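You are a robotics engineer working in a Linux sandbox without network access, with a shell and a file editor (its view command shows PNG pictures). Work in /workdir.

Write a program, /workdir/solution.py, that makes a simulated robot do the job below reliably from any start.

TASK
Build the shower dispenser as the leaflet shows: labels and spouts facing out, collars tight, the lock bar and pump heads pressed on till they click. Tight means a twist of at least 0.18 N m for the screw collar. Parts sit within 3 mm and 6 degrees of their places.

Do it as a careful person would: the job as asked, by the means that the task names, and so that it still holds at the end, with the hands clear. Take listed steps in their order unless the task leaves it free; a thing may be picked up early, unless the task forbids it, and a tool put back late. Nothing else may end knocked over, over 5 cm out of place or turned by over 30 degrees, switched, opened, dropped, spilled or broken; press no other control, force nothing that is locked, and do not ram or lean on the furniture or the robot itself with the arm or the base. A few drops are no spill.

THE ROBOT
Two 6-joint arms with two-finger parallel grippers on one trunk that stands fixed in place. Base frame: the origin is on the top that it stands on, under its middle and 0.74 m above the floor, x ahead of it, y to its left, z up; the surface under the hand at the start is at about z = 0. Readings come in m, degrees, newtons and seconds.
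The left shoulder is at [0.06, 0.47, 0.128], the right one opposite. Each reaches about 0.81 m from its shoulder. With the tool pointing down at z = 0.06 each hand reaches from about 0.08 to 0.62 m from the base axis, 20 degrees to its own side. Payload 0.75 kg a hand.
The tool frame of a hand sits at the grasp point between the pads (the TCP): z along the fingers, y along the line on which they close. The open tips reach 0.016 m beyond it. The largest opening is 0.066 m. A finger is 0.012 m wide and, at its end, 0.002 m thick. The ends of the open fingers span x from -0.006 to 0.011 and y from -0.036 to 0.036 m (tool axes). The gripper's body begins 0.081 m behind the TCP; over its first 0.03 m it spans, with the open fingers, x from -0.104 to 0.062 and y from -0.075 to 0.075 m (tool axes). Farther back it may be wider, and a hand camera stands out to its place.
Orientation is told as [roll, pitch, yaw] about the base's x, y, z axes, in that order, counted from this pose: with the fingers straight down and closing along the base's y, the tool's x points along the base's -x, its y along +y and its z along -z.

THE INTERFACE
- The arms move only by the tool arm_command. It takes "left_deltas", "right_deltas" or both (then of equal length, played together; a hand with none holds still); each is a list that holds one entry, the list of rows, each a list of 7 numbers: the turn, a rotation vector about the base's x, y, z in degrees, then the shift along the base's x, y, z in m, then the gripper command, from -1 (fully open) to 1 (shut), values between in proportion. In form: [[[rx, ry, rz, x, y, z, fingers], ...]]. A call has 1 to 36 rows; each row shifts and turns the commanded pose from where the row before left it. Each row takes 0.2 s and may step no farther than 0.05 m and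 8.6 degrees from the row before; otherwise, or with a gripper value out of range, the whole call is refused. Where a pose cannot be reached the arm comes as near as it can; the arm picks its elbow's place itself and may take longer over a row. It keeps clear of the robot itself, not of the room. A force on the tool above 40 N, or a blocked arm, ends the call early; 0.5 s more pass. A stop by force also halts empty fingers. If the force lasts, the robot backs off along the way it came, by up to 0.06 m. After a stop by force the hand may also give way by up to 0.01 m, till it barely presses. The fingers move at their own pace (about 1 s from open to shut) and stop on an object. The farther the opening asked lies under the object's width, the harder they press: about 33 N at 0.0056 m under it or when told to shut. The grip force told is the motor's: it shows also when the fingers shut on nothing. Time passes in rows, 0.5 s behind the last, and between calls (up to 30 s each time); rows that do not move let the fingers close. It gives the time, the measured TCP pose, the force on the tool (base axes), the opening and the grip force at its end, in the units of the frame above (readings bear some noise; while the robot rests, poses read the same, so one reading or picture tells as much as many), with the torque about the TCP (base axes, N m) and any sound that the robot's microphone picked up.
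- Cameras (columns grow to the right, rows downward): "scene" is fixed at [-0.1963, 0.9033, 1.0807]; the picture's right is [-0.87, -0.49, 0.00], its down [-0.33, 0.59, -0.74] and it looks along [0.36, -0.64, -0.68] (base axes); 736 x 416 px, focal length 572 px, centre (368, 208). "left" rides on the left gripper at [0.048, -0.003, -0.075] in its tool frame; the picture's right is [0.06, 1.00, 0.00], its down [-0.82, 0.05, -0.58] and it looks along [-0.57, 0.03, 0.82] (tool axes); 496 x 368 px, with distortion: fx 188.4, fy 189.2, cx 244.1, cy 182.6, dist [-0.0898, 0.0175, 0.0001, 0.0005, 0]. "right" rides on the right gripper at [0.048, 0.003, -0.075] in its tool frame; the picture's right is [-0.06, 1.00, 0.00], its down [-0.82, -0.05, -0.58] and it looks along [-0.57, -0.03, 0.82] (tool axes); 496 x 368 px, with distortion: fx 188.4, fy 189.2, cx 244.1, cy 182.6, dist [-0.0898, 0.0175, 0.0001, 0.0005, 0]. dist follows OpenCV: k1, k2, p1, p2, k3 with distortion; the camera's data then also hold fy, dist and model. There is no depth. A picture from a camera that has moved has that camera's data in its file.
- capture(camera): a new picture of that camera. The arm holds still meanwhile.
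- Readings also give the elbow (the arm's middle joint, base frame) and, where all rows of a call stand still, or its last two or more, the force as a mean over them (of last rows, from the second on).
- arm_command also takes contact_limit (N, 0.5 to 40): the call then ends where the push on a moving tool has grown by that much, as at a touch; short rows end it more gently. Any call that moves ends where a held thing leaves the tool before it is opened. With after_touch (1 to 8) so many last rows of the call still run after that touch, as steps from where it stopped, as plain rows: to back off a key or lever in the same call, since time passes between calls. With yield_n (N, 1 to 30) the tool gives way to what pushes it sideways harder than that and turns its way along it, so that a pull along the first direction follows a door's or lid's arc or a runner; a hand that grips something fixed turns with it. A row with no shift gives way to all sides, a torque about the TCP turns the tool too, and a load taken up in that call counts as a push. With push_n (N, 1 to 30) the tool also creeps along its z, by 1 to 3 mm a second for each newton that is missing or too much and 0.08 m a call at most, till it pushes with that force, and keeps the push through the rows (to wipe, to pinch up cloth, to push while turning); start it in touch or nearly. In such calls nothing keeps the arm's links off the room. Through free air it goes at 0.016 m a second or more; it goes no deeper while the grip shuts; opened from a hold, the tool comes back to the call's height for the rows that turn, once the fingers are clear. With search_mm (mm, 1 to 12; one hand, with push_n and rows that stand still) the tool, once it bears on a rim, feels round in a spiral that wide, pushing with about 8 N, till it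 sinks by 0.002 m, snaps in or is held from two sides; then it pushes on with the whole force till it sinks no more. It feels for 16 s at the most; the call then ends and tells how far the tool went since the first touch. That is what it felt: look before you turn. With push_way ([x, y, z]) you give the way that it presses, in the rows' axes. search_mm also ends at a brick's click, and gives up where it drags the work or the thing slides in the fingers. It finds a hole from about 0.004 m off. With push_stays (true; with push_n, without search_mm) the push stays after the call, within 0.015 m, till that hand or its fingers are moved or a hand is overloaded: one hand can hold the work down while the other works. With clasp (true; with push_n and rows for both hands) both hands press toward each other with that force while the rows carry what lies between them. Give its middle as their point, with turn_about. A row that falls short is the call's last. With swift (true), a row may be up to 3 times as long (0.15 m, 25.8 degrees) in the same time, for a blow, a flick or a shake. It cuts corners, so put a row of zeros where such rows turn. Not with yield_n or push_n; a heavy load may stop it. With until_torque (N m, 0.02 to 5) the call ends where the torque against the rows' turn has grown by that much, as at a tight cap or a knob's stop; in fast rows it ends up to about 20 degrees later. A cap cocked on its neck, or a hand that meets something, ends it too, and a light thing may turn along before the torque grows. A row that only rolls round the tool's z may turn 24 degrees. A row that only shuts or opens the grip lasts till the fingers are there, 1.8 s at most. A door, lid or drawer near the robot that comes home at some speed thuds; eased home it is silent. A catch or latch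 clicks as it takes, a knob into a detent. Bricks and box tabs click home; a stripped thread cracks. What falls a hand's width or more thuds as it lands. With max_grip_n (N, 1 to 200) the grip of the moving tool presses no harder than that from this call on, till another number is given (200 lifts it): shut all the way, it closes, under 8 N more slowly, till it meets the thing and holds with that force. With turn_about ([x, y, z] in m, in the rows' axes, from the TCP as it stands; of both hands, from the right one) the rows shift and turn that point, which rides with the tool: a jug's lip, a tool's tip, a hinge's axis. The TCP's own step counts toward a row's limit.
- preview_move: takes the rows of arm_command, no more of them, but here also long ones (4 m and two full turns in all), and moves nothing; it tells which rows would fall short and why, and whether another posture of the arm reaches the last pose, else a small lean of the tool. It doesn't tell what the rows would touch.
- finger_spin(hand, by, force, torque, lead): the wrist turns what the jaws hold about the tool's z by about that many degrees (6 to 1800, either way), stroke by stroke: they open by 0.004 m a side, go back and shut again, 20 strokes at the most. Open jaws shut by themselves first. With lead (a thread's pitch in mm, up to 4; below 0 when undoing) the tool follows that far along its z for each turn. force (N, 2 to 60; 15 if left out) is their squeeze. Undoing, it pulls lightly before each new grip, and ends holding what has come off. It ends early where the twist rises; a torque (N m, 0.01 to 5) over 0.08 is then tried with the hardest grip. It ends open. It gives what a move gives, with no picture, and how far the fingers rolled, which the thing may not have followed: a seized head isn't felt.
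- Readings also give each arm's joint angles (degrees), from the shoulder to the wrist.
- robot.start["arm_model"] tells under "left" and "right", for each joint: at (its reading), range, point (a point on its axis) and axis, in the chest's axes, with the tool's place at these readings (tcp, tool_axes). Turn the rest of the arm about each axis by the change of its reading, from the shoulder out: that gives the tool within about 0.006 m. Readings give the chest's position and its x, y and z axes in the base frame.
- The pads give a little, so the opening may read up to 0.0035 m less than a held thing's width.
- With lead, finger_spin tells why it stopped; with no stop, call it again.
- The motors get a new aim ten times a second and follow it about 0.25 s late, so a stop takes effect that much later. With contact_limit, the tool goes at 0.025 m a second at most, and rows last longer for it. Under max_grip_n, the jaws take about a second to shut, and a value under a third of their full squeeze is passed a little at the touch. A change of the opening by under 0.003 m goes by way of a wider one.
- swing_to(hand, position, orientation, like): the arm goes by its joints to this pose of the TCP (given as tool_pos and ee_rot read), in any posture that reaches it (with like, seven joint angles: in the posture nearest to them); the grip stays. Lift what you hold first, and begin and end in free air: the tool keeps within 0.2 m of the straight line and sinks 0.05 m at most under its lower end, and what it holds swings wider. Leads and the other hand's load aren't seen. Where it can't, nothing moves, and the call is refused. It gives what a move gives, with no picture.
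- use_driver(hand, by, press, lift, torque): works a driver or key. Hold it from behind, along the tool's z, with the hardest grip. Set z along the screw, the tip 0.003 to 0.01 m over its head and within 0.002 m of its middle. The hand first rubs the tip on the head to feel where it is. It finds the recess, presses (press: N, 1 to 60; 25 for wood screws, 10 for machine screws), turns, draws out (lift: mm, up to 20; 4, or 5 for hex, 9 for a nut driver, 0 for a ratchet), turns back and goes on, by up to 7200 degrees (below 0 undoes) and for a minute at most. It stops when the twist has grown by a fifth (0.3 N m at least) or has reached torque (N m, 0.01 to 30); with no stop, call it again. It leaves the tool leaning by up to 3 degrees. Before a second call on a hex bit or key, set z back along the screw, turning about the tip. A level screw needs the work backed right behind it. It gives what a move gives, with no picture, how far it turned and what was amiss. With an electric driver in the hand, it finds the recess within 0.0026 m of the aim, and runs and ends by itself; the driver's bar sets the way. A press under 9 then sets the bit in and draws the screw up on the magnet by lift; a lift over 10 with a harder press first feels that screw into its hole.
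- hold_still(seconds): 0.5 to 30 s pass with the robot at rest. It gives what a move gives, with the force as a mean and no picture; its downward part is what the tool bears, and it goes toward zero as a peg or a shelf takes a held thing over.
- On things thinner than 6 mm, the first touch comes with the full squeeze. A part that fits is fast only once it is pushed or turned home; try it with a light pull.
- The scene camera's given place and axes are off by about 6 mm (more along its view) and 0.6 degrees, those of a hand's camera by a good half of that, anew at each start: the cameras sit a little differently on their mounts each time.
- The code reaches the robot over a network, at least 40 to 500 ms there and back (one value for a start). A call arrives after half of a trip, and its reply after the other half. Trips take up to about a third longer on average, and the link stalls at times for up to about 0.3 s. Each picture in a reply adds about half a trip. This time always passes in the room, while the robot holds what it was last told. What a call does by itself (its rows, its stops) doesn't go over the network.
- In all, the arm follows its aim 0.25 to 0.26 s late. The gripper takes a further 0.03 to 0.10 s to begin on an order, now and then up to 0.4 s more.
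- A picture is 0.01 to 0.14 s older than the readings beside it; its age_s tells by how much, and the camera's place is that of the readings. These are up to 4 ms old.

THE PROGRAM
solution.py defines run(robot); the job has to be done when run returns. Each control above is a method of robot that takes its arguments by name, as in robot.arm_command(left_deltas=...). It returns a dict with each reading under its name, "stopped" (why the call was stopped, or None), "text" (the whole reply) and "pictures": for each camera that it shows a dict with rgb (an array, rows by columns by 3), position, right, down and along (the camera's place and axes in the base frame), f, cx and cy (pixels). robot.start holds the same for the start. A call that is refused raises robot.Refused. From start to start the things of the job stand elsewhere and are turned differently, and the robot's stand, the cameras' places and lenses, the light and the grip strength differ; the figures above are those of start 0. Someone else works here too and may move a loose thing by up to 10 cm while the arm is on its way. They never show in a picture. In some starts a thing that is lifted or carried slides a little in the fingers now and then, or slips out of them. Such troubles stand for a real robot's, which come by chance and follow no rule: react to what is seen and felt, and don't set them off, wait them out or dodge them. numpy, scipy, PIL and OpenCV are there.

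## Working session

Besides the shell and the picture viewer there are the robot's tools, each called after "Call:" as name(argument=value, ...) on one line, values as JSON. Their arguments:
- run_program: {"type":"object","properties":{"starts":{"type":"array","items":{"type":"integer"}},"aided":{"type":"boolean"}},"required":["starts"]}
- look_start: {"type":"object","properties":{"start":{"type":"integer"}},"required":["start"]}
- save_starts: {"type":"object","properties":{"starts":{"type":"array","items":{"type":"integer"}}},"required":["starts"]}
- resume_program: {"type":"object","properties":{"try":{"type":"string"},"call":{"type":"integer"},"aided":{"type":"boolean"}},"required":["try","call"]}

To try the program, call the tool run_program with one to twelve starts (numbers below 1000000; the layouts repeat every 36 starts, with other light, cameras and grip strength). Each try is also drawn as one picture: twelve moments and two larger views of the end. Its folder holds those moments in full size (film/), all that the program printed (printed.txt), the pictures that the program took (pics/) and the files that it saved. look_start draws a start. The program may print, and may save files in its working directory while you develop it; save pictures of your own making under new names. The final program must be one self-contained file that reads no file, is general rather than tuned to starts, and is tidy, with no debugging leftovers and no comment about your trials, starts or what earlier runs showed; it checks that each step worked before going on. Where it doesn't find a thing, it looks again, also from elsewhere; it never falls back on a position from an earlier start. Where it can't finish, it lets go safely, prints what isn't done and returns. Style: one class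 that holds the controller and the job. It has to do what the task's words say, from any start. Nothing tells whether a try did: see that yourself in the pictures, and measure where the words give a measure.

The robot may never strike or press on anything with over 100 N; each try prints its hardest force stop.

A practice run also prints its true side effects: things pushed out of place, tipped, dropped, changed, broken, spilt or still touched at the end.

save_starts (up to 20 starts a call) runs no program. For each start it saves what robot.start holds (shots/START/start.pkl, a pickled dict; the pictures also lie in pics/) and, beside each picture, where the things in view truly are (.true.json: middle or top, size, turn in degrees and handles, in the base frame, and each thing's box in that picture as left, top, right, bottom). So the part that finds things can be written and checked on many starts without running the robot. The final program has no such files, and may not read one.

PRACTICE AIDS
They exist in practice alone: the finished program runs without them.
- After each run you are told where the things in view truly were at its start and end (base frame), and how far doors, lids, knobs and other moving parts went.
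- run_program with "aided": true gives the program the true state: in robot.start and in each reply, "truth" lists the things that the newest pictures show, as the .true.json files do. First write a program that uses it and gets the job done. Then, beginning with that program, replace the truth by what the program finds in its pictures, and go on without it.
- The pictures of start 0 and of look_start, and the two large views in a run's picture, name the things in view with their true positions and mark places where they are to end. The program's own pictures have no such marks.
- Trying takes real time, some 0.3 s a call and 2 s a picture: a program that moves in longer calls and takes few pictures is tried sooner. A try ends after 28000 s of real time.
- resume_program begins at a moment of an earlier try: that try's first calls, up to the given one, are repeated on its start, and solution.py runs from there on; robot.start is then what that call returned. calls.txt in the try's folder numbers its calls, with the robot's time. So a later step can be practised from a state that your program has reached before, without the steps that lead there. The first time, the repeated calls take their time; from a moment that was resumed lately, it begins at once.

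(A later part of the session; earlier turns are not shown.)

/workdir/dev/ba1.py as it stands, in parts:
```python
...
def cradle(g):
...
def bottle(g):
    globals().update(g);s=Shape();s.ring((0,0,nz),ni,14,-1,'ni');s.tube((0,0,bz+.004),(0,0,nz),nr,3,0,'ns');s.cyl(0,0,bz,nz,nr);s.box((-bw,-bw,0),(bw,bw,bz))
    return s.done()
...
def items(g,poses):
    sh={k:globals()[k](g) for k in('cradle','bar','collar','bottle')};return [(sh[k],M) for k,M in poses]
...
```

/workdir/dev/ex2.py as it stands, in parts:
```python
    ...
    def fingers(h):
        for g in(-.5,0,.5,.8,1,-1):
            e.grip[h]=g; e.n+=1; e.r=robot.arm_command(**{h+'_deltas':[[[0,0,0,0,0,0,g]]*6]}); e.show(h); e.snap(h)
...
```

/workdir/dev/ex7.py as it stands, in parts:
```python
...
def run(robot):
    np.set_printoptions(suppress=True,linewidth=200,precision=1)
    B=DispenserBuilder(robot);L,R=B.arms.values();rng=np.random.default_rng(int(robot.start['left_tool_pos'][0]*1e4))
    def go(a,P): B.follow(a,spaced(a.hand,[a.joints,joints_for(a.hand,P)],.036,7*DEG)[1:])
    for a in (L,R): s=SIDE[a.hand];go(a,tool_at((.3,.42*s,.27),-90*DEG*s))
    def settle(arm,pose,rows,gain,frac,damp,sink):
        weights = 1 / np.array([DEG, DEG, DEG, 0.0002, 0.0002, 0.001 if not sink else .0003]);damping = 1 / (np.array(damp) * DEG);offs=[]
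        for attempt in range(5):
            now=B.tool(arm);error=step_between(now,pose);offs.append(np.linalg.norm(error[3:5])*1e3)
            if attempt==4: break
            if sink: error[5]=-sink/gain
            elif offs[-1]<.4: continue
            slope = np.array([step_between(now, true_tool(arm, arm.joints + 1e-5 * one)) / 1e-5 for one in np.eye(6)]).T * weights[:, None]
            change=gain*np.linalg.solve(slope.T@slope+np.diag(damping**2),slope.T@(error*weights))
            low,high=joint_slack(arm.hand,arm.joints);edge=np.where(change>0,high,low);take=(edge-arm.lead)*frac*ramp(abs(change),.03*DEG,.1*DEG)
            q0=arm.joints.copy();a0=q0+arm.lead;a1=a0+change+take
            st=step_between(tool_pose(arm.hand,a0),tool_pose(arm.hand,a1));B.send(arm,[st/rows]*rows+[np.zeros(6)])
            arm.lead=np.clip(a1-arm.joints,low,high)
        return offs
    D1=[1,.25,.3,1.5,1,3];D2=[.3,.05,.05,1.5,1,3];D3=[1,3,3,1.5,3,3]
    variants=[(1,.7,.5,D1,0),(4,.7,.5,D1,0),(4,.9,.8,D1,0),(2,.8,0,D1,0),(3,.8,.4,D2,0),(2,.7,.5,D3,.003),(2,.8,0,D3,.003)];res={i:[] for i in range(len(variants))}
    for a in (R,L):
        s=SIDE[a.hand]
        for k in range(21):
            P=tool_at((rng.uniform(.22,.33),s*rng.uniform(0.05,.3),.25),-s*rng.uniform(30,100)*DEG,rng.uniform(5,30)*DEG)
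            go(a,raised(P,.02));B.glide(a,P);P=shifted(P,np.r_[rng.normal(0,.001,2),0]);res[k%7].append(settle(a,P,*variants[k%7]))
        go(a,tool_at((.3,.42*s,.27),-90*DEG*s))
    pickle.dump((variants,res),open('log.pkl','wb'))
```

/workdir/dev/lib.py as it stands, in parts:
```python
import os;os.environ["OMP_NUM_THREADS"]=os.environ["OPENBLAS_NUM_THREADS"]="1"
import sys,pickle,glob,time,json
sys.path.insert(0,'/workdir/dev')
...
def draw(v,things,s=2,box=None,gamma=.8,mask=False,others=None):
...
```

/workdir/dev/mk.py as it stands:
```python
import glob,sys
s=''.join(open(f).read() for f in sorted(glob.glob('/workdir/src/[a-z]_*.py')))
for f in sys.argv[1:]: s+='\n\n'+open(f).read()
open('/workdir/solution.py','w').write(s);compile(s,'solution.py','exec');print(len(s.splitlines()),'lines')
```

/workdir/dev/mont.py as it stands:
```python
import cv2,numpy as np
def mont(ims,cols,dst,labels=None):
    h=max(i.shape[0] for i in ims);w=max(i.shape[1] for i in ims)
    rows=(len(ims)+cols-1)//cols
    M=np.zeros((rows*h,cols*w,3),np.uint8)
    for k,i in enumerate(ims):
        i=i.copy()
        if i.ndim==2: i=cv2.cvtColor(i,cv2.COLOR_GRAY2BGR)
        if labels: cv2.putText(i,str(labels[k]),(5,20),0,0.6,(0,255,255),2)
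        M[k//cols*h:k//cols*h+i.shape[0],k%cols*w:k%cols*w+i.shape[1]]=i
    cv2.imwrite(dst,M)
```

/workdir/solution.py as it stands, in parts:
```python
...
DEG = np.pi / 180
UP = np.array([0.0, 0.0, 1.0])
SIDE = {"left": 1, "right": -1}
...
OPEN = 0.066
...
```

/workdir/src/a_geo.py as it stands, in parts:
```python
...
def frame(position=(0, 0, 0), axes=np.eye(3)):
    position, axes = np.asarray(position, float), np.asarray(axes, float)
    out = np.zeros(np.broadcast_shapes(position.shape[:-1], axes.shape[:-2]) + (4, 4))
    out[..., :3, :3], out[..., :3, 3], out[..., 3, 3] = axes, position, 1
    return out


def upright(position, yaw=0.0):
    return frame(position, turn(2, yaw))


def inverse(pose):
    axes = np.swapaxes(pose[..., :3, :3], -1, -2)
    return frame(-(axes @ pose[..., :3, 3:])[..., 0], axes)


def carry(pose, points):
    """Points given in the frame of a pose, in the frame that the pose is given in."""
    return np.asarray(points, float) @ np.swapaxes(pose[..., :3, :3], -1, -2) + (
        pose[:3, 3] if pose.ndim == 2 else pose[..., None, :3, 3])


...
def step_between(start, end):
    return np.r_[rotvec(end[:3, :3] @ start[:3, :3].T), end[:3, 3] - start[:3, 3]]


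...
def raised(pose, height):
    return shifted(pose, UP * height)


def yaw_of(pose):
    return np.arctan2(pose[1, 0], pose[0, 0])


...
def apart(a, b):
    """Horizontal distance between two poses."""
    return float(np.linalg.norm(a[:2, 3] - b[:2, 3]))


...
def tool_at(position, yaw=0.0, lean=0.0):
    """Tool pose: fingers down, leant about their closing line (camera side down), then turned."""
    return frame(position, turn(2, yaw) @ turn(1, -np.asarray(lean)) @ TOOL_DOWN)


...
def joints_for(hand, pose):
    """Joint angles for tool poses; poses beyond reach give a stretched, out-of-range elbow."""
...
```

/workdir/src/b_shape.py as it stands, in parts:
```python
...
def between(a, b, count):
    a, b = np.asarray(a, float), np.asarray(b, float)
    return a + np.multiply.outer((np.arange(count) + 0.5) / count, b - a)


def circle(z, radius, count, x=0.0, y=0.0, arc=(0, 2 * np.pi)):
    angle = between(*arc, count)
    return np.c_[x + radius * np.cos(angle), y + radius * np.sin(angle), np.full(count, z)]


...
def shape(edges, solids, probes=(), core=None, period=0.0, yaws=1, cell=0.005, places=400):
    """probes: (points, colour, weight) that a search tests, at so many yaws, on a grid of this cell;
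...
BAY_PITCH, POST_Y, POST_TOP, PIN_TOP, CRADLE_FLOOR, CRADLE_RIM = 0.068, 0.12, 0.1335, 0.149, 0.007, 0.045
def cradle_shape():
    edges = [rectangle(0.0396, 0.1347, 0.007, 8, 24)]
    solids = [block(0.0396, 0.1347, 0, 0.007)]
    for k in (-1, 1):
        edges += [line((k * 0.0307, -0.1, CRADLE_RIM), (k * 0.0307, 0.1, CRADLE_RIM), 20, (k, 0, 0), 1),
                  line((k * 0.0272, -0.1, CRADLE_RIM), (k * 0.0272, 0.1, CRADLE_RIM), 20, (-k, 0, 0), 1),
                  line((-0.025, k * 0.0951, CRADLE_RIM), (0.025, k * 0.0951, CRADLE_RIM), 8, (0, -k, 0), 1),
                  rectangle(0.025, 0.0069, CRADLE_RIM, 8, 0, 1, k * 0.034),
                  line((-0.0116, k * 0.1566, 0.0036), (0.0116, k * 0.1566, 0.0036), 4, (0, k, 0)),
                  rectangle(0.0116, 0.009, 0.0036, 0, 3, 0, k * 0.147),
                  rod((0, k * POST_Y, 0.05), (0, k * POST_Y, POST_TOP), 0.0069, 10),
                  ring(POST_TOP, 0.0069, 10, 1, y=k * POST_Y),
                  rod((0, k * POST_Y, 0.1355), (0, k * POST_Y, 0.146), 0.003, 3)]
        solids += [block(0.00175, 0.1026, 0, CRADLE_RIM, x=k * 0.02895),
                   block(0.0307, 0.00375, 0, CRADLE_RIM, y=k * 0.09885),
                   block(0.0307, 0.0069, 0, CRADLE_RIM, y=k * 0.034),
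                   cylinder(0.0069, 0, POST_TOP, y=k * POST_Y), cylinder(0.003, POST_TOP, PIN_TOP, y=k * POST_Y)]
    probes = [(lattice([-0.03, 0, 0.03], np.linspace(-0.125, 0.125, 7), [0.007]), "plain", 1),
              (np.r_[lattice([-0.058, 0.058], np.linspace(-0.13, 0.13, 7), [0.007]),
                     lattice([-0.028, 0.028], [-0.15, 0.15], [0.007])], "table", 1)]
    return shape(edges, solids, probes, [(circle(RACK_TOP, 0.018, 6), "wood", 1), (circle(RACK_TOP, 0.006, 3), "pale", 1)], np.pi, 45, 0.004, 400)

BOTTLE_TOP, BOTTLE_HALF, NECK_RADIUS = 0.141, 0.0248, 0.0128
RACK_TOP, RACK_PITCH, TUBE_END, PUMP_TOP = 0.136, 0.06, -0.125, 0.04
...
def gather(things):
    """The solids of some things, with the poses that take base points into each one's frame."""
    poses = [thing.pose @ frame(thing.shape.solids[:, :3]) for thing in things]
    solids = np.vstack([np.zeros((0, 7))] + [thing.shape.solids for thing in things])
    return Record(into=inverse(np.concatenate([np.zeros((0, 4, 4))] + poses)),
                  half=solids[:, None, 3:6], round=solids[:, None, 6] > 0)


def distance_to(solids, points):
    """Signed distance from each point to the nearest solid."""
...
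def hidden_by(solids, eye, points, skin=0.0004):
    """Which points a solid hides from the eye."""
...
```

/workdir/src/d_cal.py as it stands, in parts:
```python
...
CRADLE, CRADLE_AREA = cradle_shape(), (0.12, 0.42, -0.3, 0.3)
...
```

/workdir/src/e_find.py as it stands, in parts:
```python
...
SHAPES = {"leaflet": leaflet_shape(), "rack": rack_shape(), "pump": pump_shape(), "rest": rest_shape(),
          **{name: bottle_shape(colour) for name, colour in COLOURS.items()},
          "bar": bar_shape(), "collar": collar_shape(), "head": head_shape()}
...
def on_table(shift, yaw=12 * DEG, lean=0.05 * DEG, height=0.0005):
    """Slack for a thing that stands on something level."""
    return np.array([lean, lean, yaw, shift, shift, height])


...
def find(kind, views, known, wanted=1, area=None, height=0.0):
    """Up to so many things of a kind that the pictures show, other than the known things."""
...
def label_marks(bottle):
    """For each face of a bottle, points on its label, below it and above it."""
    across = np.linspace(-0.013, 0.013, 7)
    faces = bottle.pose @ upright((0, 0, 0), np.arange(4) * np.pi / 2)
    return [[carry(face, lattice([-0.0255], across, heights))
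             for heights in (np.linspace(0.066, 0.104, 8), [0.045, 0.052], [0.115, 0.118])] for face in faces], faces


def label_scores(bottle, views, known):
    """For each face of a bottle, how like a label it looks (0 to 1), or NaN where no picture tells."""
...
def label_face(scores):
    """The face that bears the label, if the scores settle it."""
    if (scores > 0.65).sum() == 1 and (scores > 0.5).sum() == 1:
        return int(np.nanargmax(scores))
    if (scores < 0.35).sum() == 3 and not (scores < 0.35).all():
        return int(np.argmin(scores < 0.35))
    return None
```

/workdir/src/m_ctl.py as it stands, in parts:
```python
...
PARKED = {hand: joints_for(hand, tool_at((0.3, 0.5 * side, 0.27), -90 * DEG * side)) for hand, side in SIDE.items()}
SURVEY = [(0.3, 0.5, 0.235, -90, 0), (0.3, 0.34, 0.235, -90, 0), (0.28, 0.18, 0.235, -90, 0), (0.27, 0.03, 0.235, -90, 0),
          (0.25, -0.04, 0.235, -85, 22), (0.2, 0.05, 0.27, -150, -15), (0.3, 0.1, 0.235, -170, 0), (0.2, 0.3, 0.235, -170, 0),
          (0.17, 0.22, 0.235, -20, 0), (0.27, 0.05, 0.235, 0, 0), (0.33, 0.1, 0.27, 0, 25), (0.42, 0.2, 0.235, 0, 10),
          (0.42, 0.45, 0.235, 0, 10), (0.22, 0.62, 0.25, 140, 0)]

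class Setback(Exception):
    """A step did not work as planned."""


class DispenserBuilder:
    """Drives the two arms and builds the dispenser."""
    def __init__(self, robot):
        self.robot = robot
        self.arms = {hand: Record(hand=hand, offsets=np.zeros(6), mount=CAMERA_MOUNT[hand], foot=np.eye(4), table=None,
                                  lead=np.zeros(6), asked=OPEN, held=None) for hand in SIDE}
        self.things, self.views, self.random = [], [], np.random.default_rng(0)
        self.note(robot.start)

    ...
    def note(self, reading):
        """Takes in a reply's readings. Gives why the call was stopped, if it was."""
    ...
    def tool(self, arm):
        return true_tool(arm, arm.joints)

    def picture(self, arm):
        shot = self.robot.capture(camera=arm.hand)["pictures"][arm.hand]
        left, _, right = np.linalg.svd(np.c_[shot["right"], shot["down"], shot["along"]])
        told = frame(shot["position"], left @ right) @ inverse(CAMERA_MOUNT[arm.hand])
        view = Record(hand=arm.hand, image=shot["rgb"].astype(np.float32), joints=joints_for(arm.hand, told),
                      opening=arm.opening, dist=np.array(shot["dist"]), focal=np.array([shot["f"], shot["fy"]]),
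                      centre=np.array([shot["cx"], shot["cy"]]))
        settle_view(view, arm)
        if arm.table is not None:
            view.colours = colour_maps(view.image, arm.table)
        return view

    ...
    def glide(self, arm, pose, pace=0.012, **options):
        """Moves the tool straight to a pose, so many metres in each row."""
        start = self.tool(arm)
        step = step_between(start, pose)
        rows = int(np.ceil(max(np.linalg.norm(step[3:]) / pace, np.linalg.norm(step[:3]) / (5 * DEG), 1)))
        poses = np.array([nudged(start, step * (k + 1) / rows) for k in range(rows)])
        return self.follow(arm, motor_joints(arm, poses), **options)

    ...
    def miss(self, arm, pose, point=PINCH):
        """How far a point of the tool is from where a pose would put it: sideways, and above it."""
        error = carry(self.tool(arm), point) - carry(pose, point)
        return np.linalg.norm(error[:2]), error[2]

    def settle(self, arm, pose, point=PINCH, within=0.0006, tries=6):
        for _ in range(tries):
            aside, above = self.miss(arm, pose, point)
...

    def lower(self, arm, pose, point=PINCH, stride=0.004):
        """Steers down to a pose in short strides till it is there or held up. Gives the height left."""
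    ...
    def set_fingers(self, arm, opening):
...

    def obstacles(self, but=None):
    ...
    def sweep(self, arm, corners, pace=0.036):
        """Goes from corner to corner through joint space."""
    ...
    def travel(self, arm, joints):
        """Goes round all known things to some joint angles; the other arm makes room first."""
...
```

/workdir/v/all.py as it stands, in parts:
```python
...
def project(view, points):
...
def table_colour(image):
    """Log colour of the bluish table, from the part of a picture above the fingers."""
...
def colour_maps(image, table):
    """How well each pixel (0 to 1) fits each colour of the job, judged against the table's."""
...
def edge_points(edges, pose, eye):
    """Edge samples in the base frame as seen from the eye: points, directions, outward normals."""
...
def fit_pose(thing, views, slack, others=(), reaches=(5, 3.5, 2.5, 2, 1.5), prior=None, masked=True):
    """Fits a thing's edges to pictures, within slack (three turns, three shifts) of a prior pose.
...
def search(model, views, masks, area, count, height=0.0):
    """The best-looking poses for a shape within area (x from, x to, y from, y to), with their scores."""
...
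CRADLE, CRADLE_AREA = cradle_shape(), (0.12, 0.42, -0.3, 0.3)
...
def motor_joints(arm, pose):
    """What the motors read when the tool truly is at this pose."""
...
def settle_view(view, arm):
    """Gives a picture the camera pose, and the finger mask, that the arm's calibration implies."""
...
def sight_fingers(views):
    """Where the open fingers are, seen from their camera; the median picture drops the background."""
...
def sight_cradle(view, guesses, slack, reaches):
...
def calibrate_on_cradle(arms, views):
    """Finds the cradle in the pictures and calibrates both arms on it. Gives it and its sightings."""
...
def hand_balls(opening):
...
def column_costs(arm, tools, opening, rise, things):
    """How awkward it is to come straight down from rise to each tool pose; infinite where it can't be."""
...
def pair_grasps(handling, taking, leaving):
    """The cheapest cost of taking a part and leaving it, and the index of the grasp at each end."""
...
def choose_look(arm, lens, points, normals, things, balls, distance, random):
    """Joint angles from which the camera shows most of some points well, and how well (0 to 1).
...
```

```bash
cd /workdir && cat > src/n_see.py <<'E'

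    # -- seeing

    def survey(self):
        """Looks over the table with both hands, calibrates the arms and finds the things."""
        for arm in self.arms.values():
            self.sweep(arm, [PARKED[arm.hand]])
        for arm in self.arms.values():
            side, views = SIDE[arm.hand], []
            for x, y, z, yaw, lean in SURVEY:
                self.sweep(arm, [joints_for(arm.hand, tool_at((x, y * side, z), yaw * side * DEG, lean * DEG))])
                views.append(self.picture(arm))
            self.sweep(arm, [PARKED[arm.hand]])
            arm.table = np.median([table_colour(view.image) for view in views], 0)
            arm.fingers = sight_fingers(views[:7]) or sight_fingers(views)
            if arm.fingers is None:
                raise Setback(f"the {arm.hand} camera does not show its fingers")
            arm.mount, arm.lens = inverse(arm.fingers.seen), views[0]
            for view in views:
                view.colours = colour_maps(view.image, arm.table)
                settle_view(view, arm)
            self.views += views
        self.cradle = calibrate_on_cradle(self.arms, self.views)[0]
        if self.cradle is None:
            raise Setback("the cradle was not found")
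        self.add(self.cradle)
        for kind, count in INVENTORY.items():
            self.collect(kind, count, self.views)

    def add(self, thing, seat=None):
        thing.seat, thing.done, thing.faced = seat, False, False
        self.things.append(thing)

    def every(self, *kinds):
        return [thing for thing in self.things if thing.kind in kinds]

    def collect(self, kind, count, views):
        """Adds what the pictures show of the things of a kind that are still missing."""
        missing = count - len(self.every(kind))
        if missing and kind == "pump":
            for rack in self.every("rack"):
                x, y = rack.pose[:2, 3]
                for pump in find(kind, views, [thing for thing in self.things if thing is not rack], missing,
                                 (x - 0.1, x + 0.1, y - 0.1, y + 0.1), RACK_TOP):
                    self.add(pump, rack)
        elif missing:
            for thing in find(kind, views, self.things, missing):
                self.add(thing)

    def look(self, arm):
        """Takes a picture and keeps it among the recent ones."""
        view = self.picture(arm)
        if arm.held is None:
            self.views = self.views[-34:] + [view]
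        return view

    def look_at(self, points, normals=(0, 0, 0), distance=0.2):
        """Pictures some points from the best place that a free hand can reach."""
        normals = np.broadcast_to(normals, points.shape)
        options = [(arm, *choose_look(arm, arm.lens, points, normals, self.obstacles(), hand_balls(OPEN), distance, self.random))
                   for arm in self.arms.values() if arm.held is None]
        arm, joints, worth = max(options, key=lambda option: option[2])
        if worth == 0:
            raise Setback("no hand can look there")
        arm.asked = OPEN
        self.travel(arm, joints)
        return self.look(arm)

    def face(self, bottle):
        """Finds a bottle's label, by further looks if need be, and turns its frame to suit."""
        for _ in range(4):
            scores = label_scores(bottle, self.views, self.things)
            marks, faces = label_marks(bottle)
            if label_face(scores) is not None:
                bottle.pose, bottle.faced = faces[label_face(scores)], True
                return
            unsure = np.flatnonzero(~(scores < 0.35)) if not (scores < 0.35).all() else range(4)
            self.look_at(np.vstack([np.vstack(marks[k])[::9] for k in unsure]),
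                         np.vstack([np.tile(-faces[k, :3, 0], (len(np.vstack(marks[k])[::9]), 1)) for k in unsure]))
        raise Setback(f"the {bottle.kind} bottle's label was not found")

    def sight(self, thing, view, held=None):
        """Where one picture puts a thing, going from the thing that it sits on."""
        others = [other for other in self.things if other is not thing]
        pose, slack = thing.pose, on_table(0.004, 5 * DEG, 0.3 * DEG, 0.0008)
        if thing.kind in ("cradle", "rack"):
            slack = on_table(0.002, 0.4 * DEG, 0.3 * DEG, 0.0015)
        elif thing.seat is not None:
            under = self.sight(thing.seat, view)
            if under.match > 0.5 and under.seen > 15:
                pose = under.pose @ inverse(thing.seat.pose) @ pose
            slack = on_table(0.002, 3 * DEG, 0.7 * DEG, 0.0006)
        elif thing.kind == "bar":
            slack = on_table(0.004, 3 * DEG, 2 * DEG, 0.002)
        return fit_pose(Record(shape=thing.shape, pose=pose), [view], slack, others, (9, 6, 4, 3, 2, 1.5, 1.5))

    def sight_held(self, arm, view):
        """Fits the held thing in a picture of the hand's own camera, and notes how it is held."""
        thing, axes = arm.held, view.tool[:3, :3]
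        thing.pose = view.tool @ arm.hold
        lever = np.kron(np.eye(2), axes)
        lever[3:, :3] = np.cross(axes.T, thing.pose[:3, 3] - carry(view.tool, PINCH)).T
        slack = lever @ np.diag(np.array([1 * DEG, 3 * DEG, 2 * DEG, 0.002, 0.0007, 0.0015]) ** 2) @ lever.T
        fit = fit_pose(thing, [view], slack, reaches=(10, 7, 5, 3.5, 2.5, 2, 1.5))
        if fit.match > 0.45:
            thing.pose, arm.hold = fit.pose, inverse(view.tool) @ fit.pose
        return fit
E
python3 - <<'E'
s=open('/workdir/src/m_ctl.py').read()
s=s.replace('\n\n\nclass Setback','''
INVENTORY = {"leaflet": 1, "rack": 1, "pump": 3, "rest": 1, "orange": 1, "green": 1, "white": 1, "bar": 1, "collar": 3, "head": 3}
BAYS = {"orange": BAY_PITCH, "white": 0.0, "green": -BAY_PITCH}


class Setback''')
open('/workdir/src/m_ctl.py','w').write(s)
E
cat > src/o_move.py <<'E'

    # -- handling

    def grasp_costs(self, thing, pose, rise, among=slice(None)):
        """For each arm, how awkward each grasp is with the thing at a pose."""
        handling = PARTS[thing.kind]
        things = self.obstacles(thing) + [Record(shape=thing.shape, pose=pose)]
        costs = {hand: np.full(len(handling.grasps), np.inf) for hand in self.arms}
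        for hand, arm in self.arms.items():
            costs[hand][among] = column_costs(arm, pose @ handling.grasps[among], handling.opening, rise, things)
        return costs

    def best_move(self, thing, taking, leaving):
        options = [Record(arm=arm, cost=cost, take=take, leave=leave) for hand, arm in self.arms.items()
                   for cost, take, leave in [pair_grasps(PARTS[thing.kind], taking[hand], leaving[hand])]]
        return min(options, key=lambda option: option.cost)

    def spots(self, thing):
        """Places where a thing can wait: poses, each with the thing that it would sit on."""
        if thing.kind == "pump":
            places = [(bottle.pose @ frame(BOTTLE_TOP * UP), bottle) for bottle in self.every(*BAYS) if bottle.done]
            places += [(rack.pose @ frame((0, k * RACK_PITCH, RACK_TOP)), rack) for rack in self.every("rack") for k in (-1, 0, 1)]
            return [(pose, seat) for pose, seat in places if all(apart(pose, pump.pose) > 0.02 for pump in self.every("pump"))]
        poses = upright(self.random.uniform((0.08, -0.4, 0), (0.48, 0.4, 0), (1500, 3)), self.random.uniform(-np.pi, np.pi, 1500))
        balls = PARTS[thing.kind].balls
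        room = distance_to(gather(self.obstacles(thing)[1:]), carry(poses, balls[:, :3]).reshape(-1, 3)).reshape(len(poses), -1)
        poses = poses[(room - balls[:, 3]).min(1) > 0.025]
        poses = poses[np.argsort(np.abs(poses[:, 1, 3]) * self.random.uniform(0, 1, len(poses)) ** 2)]
        return [(pose, None) for pose in poses[:60]]

    def plan_move(self, thing, goal, seat):
        """The next move that brings a thing toward its goal: straight there, or to a place between."""
        handling = PARTS[thing.kind]
        taking = self.grasp_costs(thing, thing.pose, handling.rise if thing.seat else HOVER)
        leaving = self.grasp_costs(thing, goal, handling.rise)
        best = self.best_move(thing, taking, leaving)
        best.goal, best.seat = goal, seat
        useful = np.isfinite([*taking.values(), *leaving.values()]).any(0) | handling.spins
        for spot, under in self.spots(thing) if best.cost > RELAY_COST + 1 else []:
            there = self.grasp_costs(thing, spot, handling.rise if under else HOVER, useful)
            first = self.best_move(thing, taking, there)
            first.cost += RELAY_COST + self.best_move(thing, there, leaving).cost
            if first.cost < best.cost:
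                best, first.goal, first.seat = first, spot, under
        if not np.isfinite(best.cost):
            raise Setback(f"no grasp brings the {thing.kind} to its place")
        return best

    def pick(self, arm, thing, grasp):
        """Takes a thing from above and lifts it clear."""
        handling = PARTS[thing.kind]
        arm.asked = handling.opening
        self.travel(arm, motor_joints(arm, raised(thing.pose @ grasp, HOVER)))
        fit = self.sight(thing, self.look(arm))
        self.log("pick sight", thing, fit)
        if fit.match < 0.5:
            raise Setback(f"the {thing.kind} is not where it was")
        thing.pose = fit.pose
        target = thing.pose @ grasp
        self.glide(arm, raised(target, 0.012))
        self.lower(arm, target, stride=0.005)
        self.settle(arm, target, within=0.0012, tries=3)
        self.log("at", self.miss(arm, target))
        self.set_fingers(arm, 0)
        self.log("width", arm.opening)
        if not -0.007 < arm.opening - handling.width < 0.003:
            self.set_fingers(arm, handling.opening)
            self.glide(arm, raised(target, HOVER))
            raise Setback(f"the fingers missed the {thing.kind}")
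        arm.held, arm.hold = thing, inverse(self.tool(arm)) @ thing.pose
        arm.hold[1, 3] -= (arm.hold @ grasp)[1, 3]
        self.glide(arm, raised(self.tool(arm), handling.rise if thing.seat else 0.03))
        thing.seat = None

    def approach(self, arm, goal, seat):
        """Carries the held thing over its goal and looks at both. Gives the tool's pose at the goal."""
        thing = arm.held
        self.travel(arm, motor_joints(arm, raised(goal @ inverse(arm.hold), PARTS[thing.kind].rise if seat else HOVER)))
        view, hold = self.look(arm), arm.hold
        fit = self.sight_held(arm, view)
        self.log("held", thing, fit, hold)
        if seat is not None:
            fit = self.sight(seat, view)
            self.log("seat", seat, fit)
            if fit.match > 0.45:
                goal = fit.pose @ inverse(seat.pose) @ goal
        return goal @ inverse(arm.hold)

    def let_go(self, arm, seat):
        """Opens the fingers and rises clear of the thing."""
        thing, arm.held = arm.held, None
        thing.pose, thing.seat = self.tool(arm) @ arm.hold, seat
        self.set_fingers(arm, PARTS[thing.kind].opening)
        self.glide(arm, raised(self.tool(arm), 0.055 if seat else HOVER))

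    def set_bottle(self, arm, target):
        foot = arm.hold[:3, 3]
        self.glide(arm, raised(target, 0.048))
        self.settle(arm, raised(target, 0.044), foot, 0.0008)
        self.log("entry", self.miss(arm, target, foot))
        left = self.lower(arm, raised(target, 0.028), foot, 0.005)
        self.log("in", left, self.miss(arm, target, foot))
        self.glide(arm, raised(target, 0.005), 0.008)
        left = self.lower(arm, raised(target, -0.002), foot)
        self.log("down", left, self.miss(arm, target, foot))

    def bring(self, thing, goal, seat, put):
        """Moves a thing to its goal, by way of a place between where it must."""
        for _ in range(3):
            move = self.plan_move(thing, goal, seat)
            arm, grasps = move.arm, PARTS[thing.kind].grasps
            self.log("move", thing.kind, arm.hand, move.cost, divmod(move.take, PARTS[thing.kind].sides), divmod(move.leave, PARTS[thing.kind].sides), move.goal is goal)
            self.pick(arm, thing, grasps[move.take])
            target = self.approach(arm, move.goal @ grasps[move.leave] @ inverse(grasps[move.take]), move.seat)
            if move.seat is not None:
                put(arm, target)
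            else:
                self.glide(arm, raised(target, 0.008))
                self.lower(arm, raised(target, -0.0015))
            self.let_go(arm, move.seat)
            fit = self.sight(thing, self.look(arm))
            self.log("left", thing, fit)
            thing.pose = fit.pose
            if move.goal is goal:
                thing.done = True
                return
E
sed -i 's/^BAYS = .*/&\nRELAY_COST = 3.0/' src/m_ctl.py
cat > dev/dbg.py <<'E'
import pickle,time,os,traceback
np.set_printoptions(suppress=True,linewidth=200,precision=1)
class Proxy:
    def __init__(s,robot): s.robot=robot;s.start=robot.start;s.Refused=robot.Refused;s.n=0;s.truth={};s.out=lambda *a:None
    def __getattr__(s,name):
        def call(**k):
            r=getattr(s.robot,name)(**k);s.n+=1;s.last=r
            if name=='capture' and r.get('truth'): s.truth=r['truth']
            if name!='capture':
                odd={a:b for a,b in r.items() if b and not a.startswith(('left','right','chest','clock','text','truth','pictures'))}
                if odd: s.out('  #',name,odd)
            return r
        return call
def fmt(x):
    if isinstance(x,(float,np.floating)): return '%.1f'%(x*1e3) if abs(x)<.2 else '%.1f'%x
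    if isinstance(x,tuple): return '('+' '.join(map(fmt,x))+')'
    return str(x)
class Dev(DispenserBuilder):
    quiet=False
    def __init__(s,robot):
        super().__init__(Proxy(robot));s.robot.out=s.log;s.file=open('log.txt','w');s.last_view=None;s.shots=0
    def log(s,tag,*a):
        if len(a)>1 and hasattr(a[1],'match'):
            t,f=a[:2]
            d=step_between(t.pose,f.pose) if len(a)==2 else step_between(s.last_view.tool@a[2],f.pose)
            a=(t.kind,'m%.2f/%d'%(f.match,f.seen),d[:3]/DEG,d[3:]*1e3);s.snap(tag,[Record(shape=t.shape,pose=f.pose)])
        line=f'{s.robot.n} {tag} '+' '.join(map(fmt,a));s.file.write(line+'\n');s.file.flush()
        if not s.quiet: print(line)
    def picture(s,arm):
        s.last_view=super().picture(arm);return s.last_view
    def snap(s,tag,things,v=None):
        v=v or s.last_view;im=cv2.resize((255*(v.image[...,::-1]/255.)**.7).astype(np.uint8),None,fx=2,fy=2,interpolation=cv2.INTER_CUBIC);S=gather(things)
        for t in things:
            P=edge_points(t.shape.edges,t.pose,v.pose[:3,3])[0];P=P[~hidden_by(S,v.pose[:3,3],P)]
            for u in project(v,P):
                if abs(u).max()<2000: cv2.circle(im,tuple((((u+.5)*2-.5)*16).astype(int)),14,(0,0,255),-1,16,4)
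        cv2.imwrite('s%04d_%s.jpg'%(s.robot.n,tag.replace(' ','_')),im)
    def save(s,name):
        d={k:v for k,v in vars(s).items() if k not in('robot','file','reading','last_view')}
        keep=[(v,v.image,v.colours) for v in s.views+[a.lens for a in s.arms.values()]]
        for v,im,_ in keep: v.image=im.astype(np.uint8);v.colours=None
        pickle.dump((s.robot.n,d),open(name+'.state','wb'))
        for v,im,c in keep: v.image=im;v.colours=c
        s.log('saved',name,'t',round(s.reading['clock']),'cpu',round(time.process_time()))
    def load(s,path):
        s.robot.n,d=pickle.load(open(path,'rb'));vars(s).update(d)
        for v in s.views: v.image=v.image.astype(np.float32);v.colours=colour_maps(v.image,s.arms[v.hand].table)
        for t in s.things: t.shape=SHAPES.get(t.kind,CRADLE)
        if 'left_tool_pos' in s.robot.start: s.note(s.robot.start)
E
sed -i 's/        self.note(robot.start)/        if "left_tool_pos" in robot.start:\n            self.note(robot.start)/' src/m_ctl.py
cat > dev/ex8.py <<'E'
def run(robot):
    B=Dev(robot);B.survey();print([t.kind for t in B.things],os.path.exists('/workdir/v/cal.pkl'));B.save('survey')
    for k in BAYS: B.face(B.every(k)[0])
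    for k,y in BAYS.items(): B.bring(B.every(k)[0],B.cradle.pose@frame((0,y,CRADLE_FLOOR)),B.cradle,B.set_bottle)
    B.save('bottles')
E
python3 dev/mk.py dev/dbg.py dev/ex8.py
```

```text
1449 lines
```

Call:
run_program(starts=[3], aided=true)

```text
start 3: the program crashed; ended at 98 s after 60 calls; force stops 0; side effects: none; picture: runs/012_start3/film.png
truly, at the start (base frame, m): orange dispenser bottle middle [0.322, 0.157, 0.071], turned 119.0 degrees; dip tube pump middle [0.345, -0.18, 0.094], turned -90.0 degrees; white dispenser bottle middle [0.343, 0.443, 0.071], turned 60.0 degrees; dip tube pump middle [0.345, -0.24, 0.094], turned -90.0 degrees; green dispenser bottle middle [0.282, 0.306, 0.071], turned -179.0 degrees; dip tube pump middle [0.345, -0.3, 0.094], turned -90.0 degrees; screw collar middle [0.371, 0.049, 0.009], turned -33.0 degrees; pump head middle [0.206, -0.383, 0.011], turned -86.0 degrees; screw collar middle [0.086, 0.01, 0.009], turned -86.0 degrees; pump head middle [0.448, -0.205, 0.011], turned -127.0 degrees; screw collar middle [0.356, -0.054, 0.009], turned 127.0 degrees; pump head middle [0.123, -0.101, 0.011], turned 22.0 degrees; lock bar middle [0.057, 0.231, 0.003], turned 170.0 degrees; leaflet middle [0.601, 0.013, 0.133], turned -88.0 degrees
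truly, at the end (base frame, m): orange dispenser bottle middle [0.322, 0.157, 0.071], turned 119.0 degrees; dip tube pump middle [0.345, -0.18, 0.094], turned -90.0 degrees; white dispenser bottle middle [0.343, 0.443, 0.071], turned 60.0 degrees; dip tube pump middle [0.345, -0.24, 0.094], turned -90.0 degrees; green dispenser bottle middle [0.282, 0.306, 0.071], turned -179.0 degrees; dip tube pump middle [0.345, -0.3, 0.094], turned -90.0 degrees; screw collar middle [0.371, 0.049, 0.009], turned -33.0 degrees; pump head middle [0.206, -0.383, 0.011], turned -86.0 degrees; screw collar middle [0.086, 0.01, 0.009], turned -86.0 degrees; pump head middle [0.448, -0.205, 0.011], turned -127.0 degrees; screw collar middle [0.356, -0.054, 0.009], turned 127.0 degrees; pump head middle [0.123, -0.101, 0.011], turned 22.0 degrees; lock bar middle [0.057, 0.231, 0.003], turned 170.0 degrees
['cradle', 'leaflet', 'rack', 'pump', 'pump', 'pump', 'collar', 'head', 'head'] True
60 saved survey t 98 cpu 45
Traceback (most recent call last):
  File "solution.py", line 1447, in run
    for k in BAYS: B.face(B.every(k)[0])
                          ~~~~~~~~~~^^^
IndexError: list index out of range
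```

```bash
cd /workdir && cat >> dev/lib.py <<'E'
def state(path):
    B=DispenserBuilder.__new__(DispenserBuilder);n,d=pickle.load(open(path,'rb'));vars(B).update(d);B.log=lambda *a:None
    for v in B.views: v.image=v.image.astype(np.float32);v.colours=colour_maps(v.image,B.arms[v.hand].table)
    for t in B.things: t.shape=SHAPES.get(t.kind,CRADLE)
    return B
E
cat > dev/t.py <<'E'
from lib import *
B=state('runs/012_start3/survey.state')
for a in B.arms.values(): print(a.offsets/DEG,a.table,a.fingers.misfit,a.foot[:3,3])
for t in B.things: print(t.kind,t.pose[:3,3]*1e3,round(yaw_of(t.pose)/DEG),getattr(t,'match',0))
mont([draw(B.views[i],B.things,1)[:260] for i in(1,2,3,9,13,17)],3,'v/a.png')
E
python3 dev/t.py
```

```text
[ 0.02  0.13  0.1  -0.87  0.06 -0.48] [4.81 4.9  4.95] 0.2826727301850424 [-0. -0. -0.]
[-0.39 -0.2   0.19  4.33 -1.06 -1.74] [4.73 4.8  4.82] 0.5450862974767593 [-0.  0.  0.]
cradle [243.63  58.05   0.  ] 1 0
leaflet [602.37  19.83  -0.49] 6 0.6202764482457901
rack [ 343.93 -230.58    0.24] 1 0.7669173356040411
pump [ 343.31 -170.42  136.26] 3 0.6209618027548346
pump [ 344.15 -230.53  136.26] -6 0.6474889524099884
pump [ 345.18 -290.61  136.1 ] -6 0.5939499444666584
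collar [351.21 -44.38   0.14] -3 0.7090122293915205
head [ 219.15 -375.01    0.51] 4 0.6918074767523222
head [ 456.68 -201.97    0.13] -38 0.6500078874509181
```

View /workdir/v/a.png

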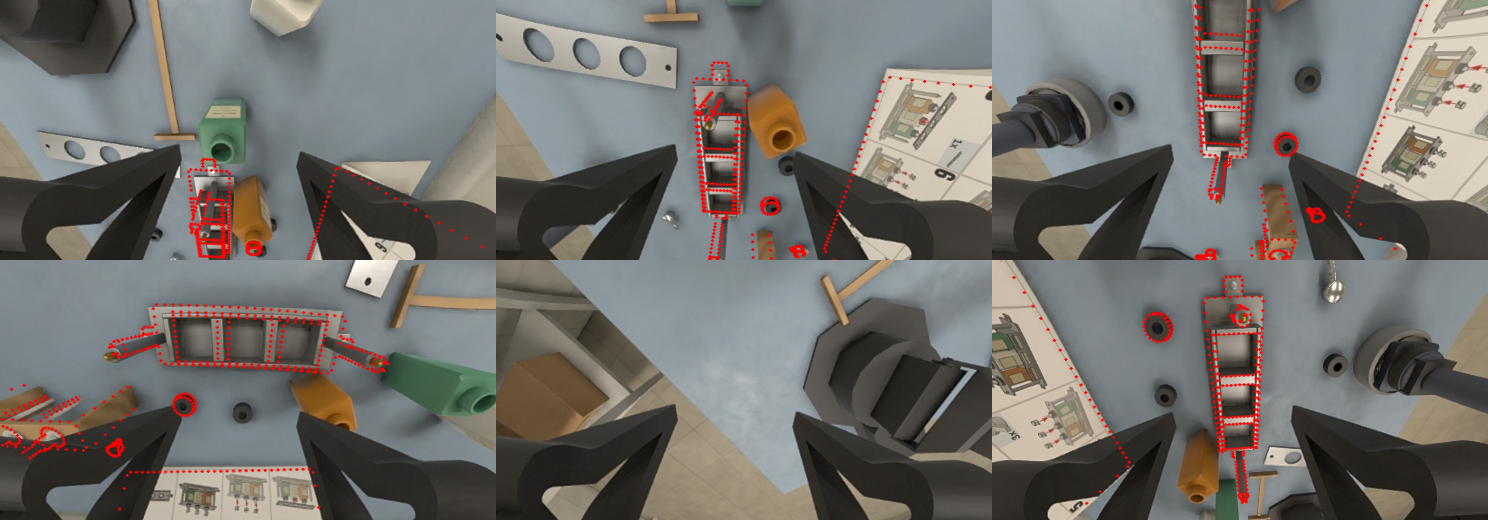

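```bash
cd /workdir && cat > dev/t.py <<'E'
from lib import *
B=state('runs/012_start3/survey.state')
for a in B.arms.values(): a.offsets=np.zeros(6);a.foot=np.eye(4);a.mount=inverse(a.fingers.seen)
for v in B.views:
    settle_view(v,B.arms[v.hand]);t=time.time()
    G=search(CRADLE,[v],[v.mask],CRADLE_AREA,3);t=time.time()-t
    s=sight_cradle(v,[g.pose for g in G if g.score>.3],[4 * DEG] * 3 + [0.015] * 3, (9, 7, 5, 4, 3, 2, 2, 1.5))
    if G: print(v.hand[0],'%.1f'%t,[(int(g.score*100),*(g.pose[:2,3]*1e3).astype(int).tolist()) for g in G],s and (int(s.worth),((v.pose@s.seen)[:3,3]*1e3).round().tolist()))
E
python3 dev/t.py
```

```text
l 0.1 [(22, 128, 188), (18, 268, -75), (16, 136, 288)] None
l 0.1 [(34, 264, 88), (29, 252, 168), (29, 260, 132)] None
l 0.1 [(43, 264, 68), (40, 256, 108), (39, 264, 36)] None
l 0.1 [(20, 260, 4), (17, 312, -151), (16, 148, 12)] None
l 0.1 [(47, 248, 16), (41, 264, -11), (41, 260, 92)] None
l 0.1 [(42, 256, -7), (36, 252, -27), (32, 252, -47)] None
l 0.1 [(15, 268, 196)] None
l 0.1 [(20, 280, 16), (17, 300, 4), (14, 348, 152)] None
l 0.2 [(44, 248, 124), (22, 192, 152), (19, 328, 172)] None
l 0.1 [(10, 276, 156)] None
l 0.0 [(10, 316, 296)] None
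r 0.1 [(25, 248, -99), (22, 248, -139), (19, 352, -243)] None
r 0.1 [(25, 256, -11), (23, 376, -271), (23, 256, -55)] None
r 0.1 [(27, 268, 104), (26, 284, -39), (23, 244, 32)] None
r 0.1 [(43, 256, 24), (42, 256, -19), (41, 256, -63)] None
r 0.1 [(35, 268, 68), (29, 268, -7), (28, 144, 172)] None
r 0.2 [(39, 260, 44), (37, 268, -55), (35, 280, 80)] None
r 0.2 [(20, 256, 128), (19, 276, 92), (18, 356, -284)] None
r 0.1 [(25, 268, -79), (19, 276, -99), (16, 364, -75)] None
r 0.2 [(17, 408, -167), (14, 368, -247), (12, 368, -183)] None
r 0.2 [(64, 268, 36), (20, 344, -163), (19, 352, 36)] (227, [270.0, 38.0, -8.0])
r 0.1 [(12, 380, -199), (10, 364, -179)] None
r 0.1 [(28, 352, -263), (27, 352, -187), (27, 352, -296)] None
r 0.1 [(10, 348, -275)] None
```

```bash
cd /workdir && python3 - <<'E'
s=open('src/b_shape.py').read()
bad='[(circle(RACK_TOP, 0.018, 6), "wood", 1), (circle(RACK_TOP, 0.006, 3), "pale", 1)], np.pi, 45, 0.004, 400)'
print(s.count(bad))
s=s.replace(bad,'[(circle(0.007, 0.015, 3), "plain", 1), (circle(0.007, 0.065, 4, arc=(-0.8, 5.5)), "table", 0.5)], np.pi, 45, 0.006, 1500)',1)
s=s.replace(', (circle(0.007, 0.065, 4, arc=(-0.8, 5.5)), "table", 0.5)]',']')
s=s.replace('1500)\n\nBOTTLE_TOP','1500)\n\n\nBOTTLE_TOP')
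open('src/b_shape.py','w').write(s)
E
python3 dev/t.py | cut -c1-110 | grep -vc None; python3 dev/mk.py dev/dbg.py dev/ex8.py
```

```text
2
15
1450 lines
```

Call:
run_program(starts=[3], aided=true)

```text
start 3: the program ran to its end; ended at 256 s after 147 calls; force stops 0; side effects: none; picture: runs/013_start3/film.png
truly, at the start (base frame, m): orange dispenser bottle middle [0.322, 0.157, 0.071], turned 119.0 degrees; dip tube pump middle [0.345, -0.18, 0.094], turned -90.0 degrees; white dispenser bottle middle [0.343, 0.443, 0.071], turned 60.0 degrees; dip tube pump middle [0.345, -0.24, 0.094], turned -90.0 degrees; green dispenser bottle middle [0.282, 0.306, 0.071], turned -179.0 degrees; dip tube pump middle [0.345, -0.3, 0.094], turned -90.0 degrees; screw collar middle [0.371, 0.049, 0.009], turned -33.0 degrees; pump head middle [0.206, -0.383, 0.011], turned -86.0 degrees; screw collar middle [0.086, 0.01, 0.009], turned -86.0 degrees; pump head middle [0.448, -0.205, 0.011], turned -127.0 degrees; screw collar middle [0.356, -0.054, 0.009], turned 127.0 degrees; pump head middle [0.123, -0.101, 0.011], turned 22.0 degrees; lock bar middle [0.057, 0.231, 0.003], turned 170.0 degrees; leaflet middle [0.601, 0.013, 0.133], turned -88.0 degrees
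truly, at the end (base frame, m): orange dispenser bottle middle [0.251, 0.118, 0.079], turned -90.0 degrees; dip tube pump middle [0.345, -0.18, 0.094], turned -90.0 degrees; white dispenser bottle middle [0.249, 0.049, 0.079], turned -91.0 degrees; dip tube pump middle [0.345, -0.24, 0.094], turned -90.0 degrees; green dispenser bottle middle [0.249, -0.019, 0.079], turned -90.0 degrees; dip tube pump middle [0.345, -0.3, 0.094], turned -90.0 degrees; screw collar middle [0.371, 0.049, 0.009], turned -33.0 degrees; pump head middle [0.206, -0.383, 0.011], turned -86.0 degrees; screw collar middle [0.086, 0.01, 0.009], turned -86.0 degrees; pump head middle [0.448, -0.205, 0.011], turned -127.0 degrees; screw collar middle [0.356, -0.054, 0.009], turned 127.0 degrees; pump head middle [0.123, -0.101, 0.011], turned 22.0 degrees; lock bar middle [0.057, 0.231, 0.003], turned 170.0 degrees; leaflet middle [0.601, 0.013, 0.133], turned -88.0 degrees
['cradle', 'leaflet', 'rack', 'pump', 'pump', 'pump', 'rest', 'orange', 'green', 'white', 'bar', 'collar', 'collar', 'collar', 'head', 'head', 'head'] True
60 saved survey t 98 cpu 40
60 move orange left 80.0 (0 1) (0 1) True
62 pick sight orange m0.92/65 [ 0.1  0.1 -0.4] [-0.5  0.5 -0.2]
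65 at (0.8 0.2)
66 width 25.2
70 held orange m0.82/51 [ 0.4  0.4 -0.1] [-1.   0.9  0.2]
70 seat cradle m0.91/193 [-0.   0.   0.1] [-0.1  0.1 -0.3]
77 entry (1.3 43.0)
80 in -0.4 (0.7 27.6)
84 down 3.4 (3.1 1.4)
87 left orange m0.86/65 [ 0.2  0.5 -0.7] [-1.7  0.8 -0.4]
87 move white left 25.5 (0 16) (0 16) True
89 pick sight white m0.96/80 [-0.   0.  -0.9] [-0.6 -0.1  0.3]
93 at (0.6 -0.8)
94 width 25.9
100 held white m0.84/69 [ 0.  -0.2  0.9] [0.6 0.  0.5]
100 seat cradle m0.86/77 [ 0.  -0.  -0.2] [0.4 0.  0.5]
102 entry (0.6 43.1)
105 in -2.5 (1.4 25.5)
110 down 3.7 (1.7 1.7)
113 left white m0.94/80 [0.2 0.2 0.1] [-0.4  0.9  0.3]
113 move green left 0.3 (1 0) (1 0) True
115 pick sight green m0.75/65 [-0.2 -0.  -0.1] [ 0.  -1.1 -0.8]
121 at (0.7 0.9)
122 width 25.7
128 held green m0.81/50 [-0.2  0.6  0.2] [-2.  -0.4  0.9]
128 seat cradle m0.91/155 [0.1 0.  0. ] [-0.1  0.1  0.2]
134 entry (0.3 45.5)
139 in -6.7 (1.1 21.3)
144 down 3.3 (2.2 1.3)
147 left green m0.87/60 [ 0.2  0.3 -0.2] [-1.1  1.  -0.1]
147 saved bottles t 256 cpu 44
```

```bash
cd /workdir && python3 - <<'E'
s=open('src/o_move.py').read()
s=s.replace('''    def bring(self''','''    def set_pump(self, arm, target):
        tube_end, flange = carry(arm.hold, TUBE_END * UP), arm.hold[:3, 3]
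        self.settle(arm, raised(target, 0.133), tube_end, 0.0015)
        self.log("entry", self.miss(arm, target, tube_end))
        self.log("", Record(kind='pump',pose=self.tool(arm)@arm.hold,shape=arm.held.shape), self.sight_held(arm, self.look(arm)))
        left = self.lower(arm, raised(target, 0.115), tube_end, 0.006)
        self.glide(arm, raised(target, 0.035), 0.01)
        left = self.lower(arm, raised(target, -0.002), flange, 0.007)
        self.log("down", left, self.miss(arm, target, flange))

    def bring(self''')
open('src/o_move.py','w').write(s)
s=open('dev/dbg.py').read()
s=s.replace('''    def picture(s,arm):''','''    def aim(s,arm,aims,**k):
        q,l=arm.joints.copy(),arm.lead.copy();r=super().aim(arm,aims,**k)
        with open('aims.pkl','ab') as f: pickle.dump((s.robot.n,arm.hand,sys._getframe(1).f_code.co_name,sys._getframe(2).f_code.co_name,q,l,aims[-1],arm.joints.copy(),arm.force.copy()),f)
        return r
    def picture(s,arm):''').replace('import pickle,','import sys,pickle,')
open('dev/dbg.py','w').write(s)
E
cat > dev/ex8.py <<'E'
def run(robot):
    B=Dev(robot);B.load('/workdir/runs/013_start3/bottles.state')
    pumps=sorted(B.every('pump'),key=lambda t:-t.pose[1,3])
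    for k,p in zip(BAYS,pumps):
        b=B.every(k)[0];B.bring(p,b.pose@frame(BOTTLE_TOP*UP),b,B.set_pump)
    B.save('pumps')
E
python3 dev/mk.py dev/dbg.py dev/ex8.py
```

```text
1465 lines
```

Call:
resume_program(try="013_start3", call=147, aided=true)

```text
start 3: the program ran to its end; ended at 388 s after 94 calls; force stops 0; side effects: none; picture: runs/014_start3/film.png
truly, at the start (base frame, m): orange dispenser bottle middle [0.322, 0.157, 0.071], turned 119.0 degrees; dip tube pump middle [0.345, -0.18, 0.094], turned -90.0 degrees; white dispenser bottle middle [0.343, 0.443, 0.071], turned 60.0 degrees; dip tube pump middle [0.345, -0.24, 0.094], turned -90.0 degrees; green dispenser bottle middle [0.282, 0.306, 0.071], turned -179.0 degrees; dip tube pump middle [0.345, -0.3, 0.094], turned -90.0 degrees; screw collar middle [0.371, 0.049, 0.009], turned -33.0 degrees; pump head middle [0.206, -0.383, 0.011], turned -86.0 degrees; screw collar middle [0.086, 0.01, 0.009], turned -86.0 degrees; pump head middle [0.448, -0.205, 0.011], turned -127.0 degrees; screw collar middle [0.356, -0.054, 0.009], turned 127.0 degrees; pump head middle [0.123, -0.101, 0.011], turned 22.0 degrees; lock bar middle [0.057, 0.231, 0.003], turned 170.0 degrees; leaflet middle [0.601, 0.013, 0.133], turned -88.0 degrees
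truly, at the end (base frame, m): orange dispenser bottle middle [0.251, 0.119, 0.079], turned -90.0 degrees; dip tube pump middle [0.252, 0.119, 0.107], turned -45.0 degrees; white dispenser bottle middle [0.25, 0.05, 0.079], turned -91.0 degrees; dip tube pump middle [0.25, 0.05, 0.107], turned -62.0 degrees; green dispenser bottle middle [0.25, -0.018, 0.079], turned -91.0 degrees; dip tube pump middle [0.25, -0.017, 0.107], turned -4.0 degrees; screw collar middle [0.371, 0.049, 0.009], turned -33.0 degrees; pump head middle [0.206, -0.383, 0.011], turned -86.0 degrees; screw collar middle [0.086, 0.01, 0.009], turned -86.0 degrees; pump head middle [0.448, -0.205, 0.011], turned -127.0 degrees; screw collar middle [0.356, -0.054, 0.009], turned 127.0 degrees; pump head middle [0.123, -0.101, 0.011], turned 22.0 degrees; lock bar middle [0.057, 0.231, 0.003], turned 170.0 degrees; leaflet middle [0.601, 0.013, 0.133], turned -88.0 degrees
147 move pump right 4.3 (4 2) (4 5) True
151 pick sight pump m0.93/46 [-0.1 -0.1 -0. ] [0.3 0.4 0.4]
154 at (0.1 -1.1)
155 width 12.6
160 held pump m0.62/40 [-1.8  0.6 -0.1] [-0.7 -2.8 -1.5]
160 seat orange m1.00/8 [-0.1  0.   0.7] [0.3 0.1 0. ]
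164 entry (0.4 132.8)
165  pump m0.68/39 [-0.4  0.1  0.1] [-0.1  0.6  0.2]
176 down 1.5 (1.3 -0.5)
179 left pump m0.88/40 [ 0.1  0.1 -0.1] [0.6 1.2 0.4]
179 move pump right 2.0 (3 3) (3 5) True
182 pick sight pump m0.86/51 [ 0.   0.1 -0.1] [ 0.1 -0.1  0.2]
185 at (0.5 -0.8)
186 width 12.5
191 held pump m0.76/37 [-1.9  0.9 -0.3] [-0.7 -2.1 -1.2]
191 seat white m0.97/35 [-0.1  0.  -0.5] [-0.6 -0.6 -0.2]
197 entry (1.7 134.3)
198  pump m0.83/38 [-1.8  0.6 -0. ] [0.3 0.3 0. ]
208 down 0.1 (2.0 -1.9)
211 left pump m0.79/39 [ 0.   0.1 -0.9] [ 0.5 -0.3 -0.2]
211 move pump right 0.7 (7 8) (7 14) True
214 pick sight pump m0.89/43 [ 0.1 -0.4 -0.1] [-0.5 -0.3 -0.2]
218 at (0.3 -0.3)
219 width 12.7
224 held pump m0.90/20 [ 0.4 -1.5  0.2] [ 0.3  0.2 -0.3]
224 seat green m0.98/52 [-0.1 -0.3 -0.1] [1.2 0.6 0.3]
226 entry (0.3 132.4)
227  pump m0.91/23 [ 0.2 -0.5  0.1] [ 0.7  0.2 -0.6]
238 down 3.4 (1.1 1.4)
241 left pump m0.86/43 [-0.2  0.   0. ] [-0.4 -0.1 -0.1]
241 saved pumps t 388 cpu 5
```

```bash
cd /workdir && cat > dev/sh.py <<'E'
import sys,glob,cv2;sys.path.insert(0,'/workdir/dev')
from mont import mont
run=glob.glob(f'/workdir/runs/{sys.argv[1]}*')[0];box=(250,60,750,480);ims=[];lab=[]
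for a in sys.argv[2:]:
    if a=='full': box=(0,0,992,600);continue
    n,_,t=a.partition(':');f=sorted(glob.glob(f'{run}/s{int(n):04d}_{t}*'))[0];im=cv2.imread(f)[box[1]:box[3],box[0]:box[2]]
    ims.append(im if box[0] else cv2.resize(im,None,fx=.6,fy=.6,interpolation=cv2.INTER_AREA));lab.append(a)
mont(ims,min(3,len(ims)),'/workdir/v/a.png',lab)
E
python3 dev/sh.py 014 151 160:held 191:held 198 224:held 211
```

```text
(no output)
```

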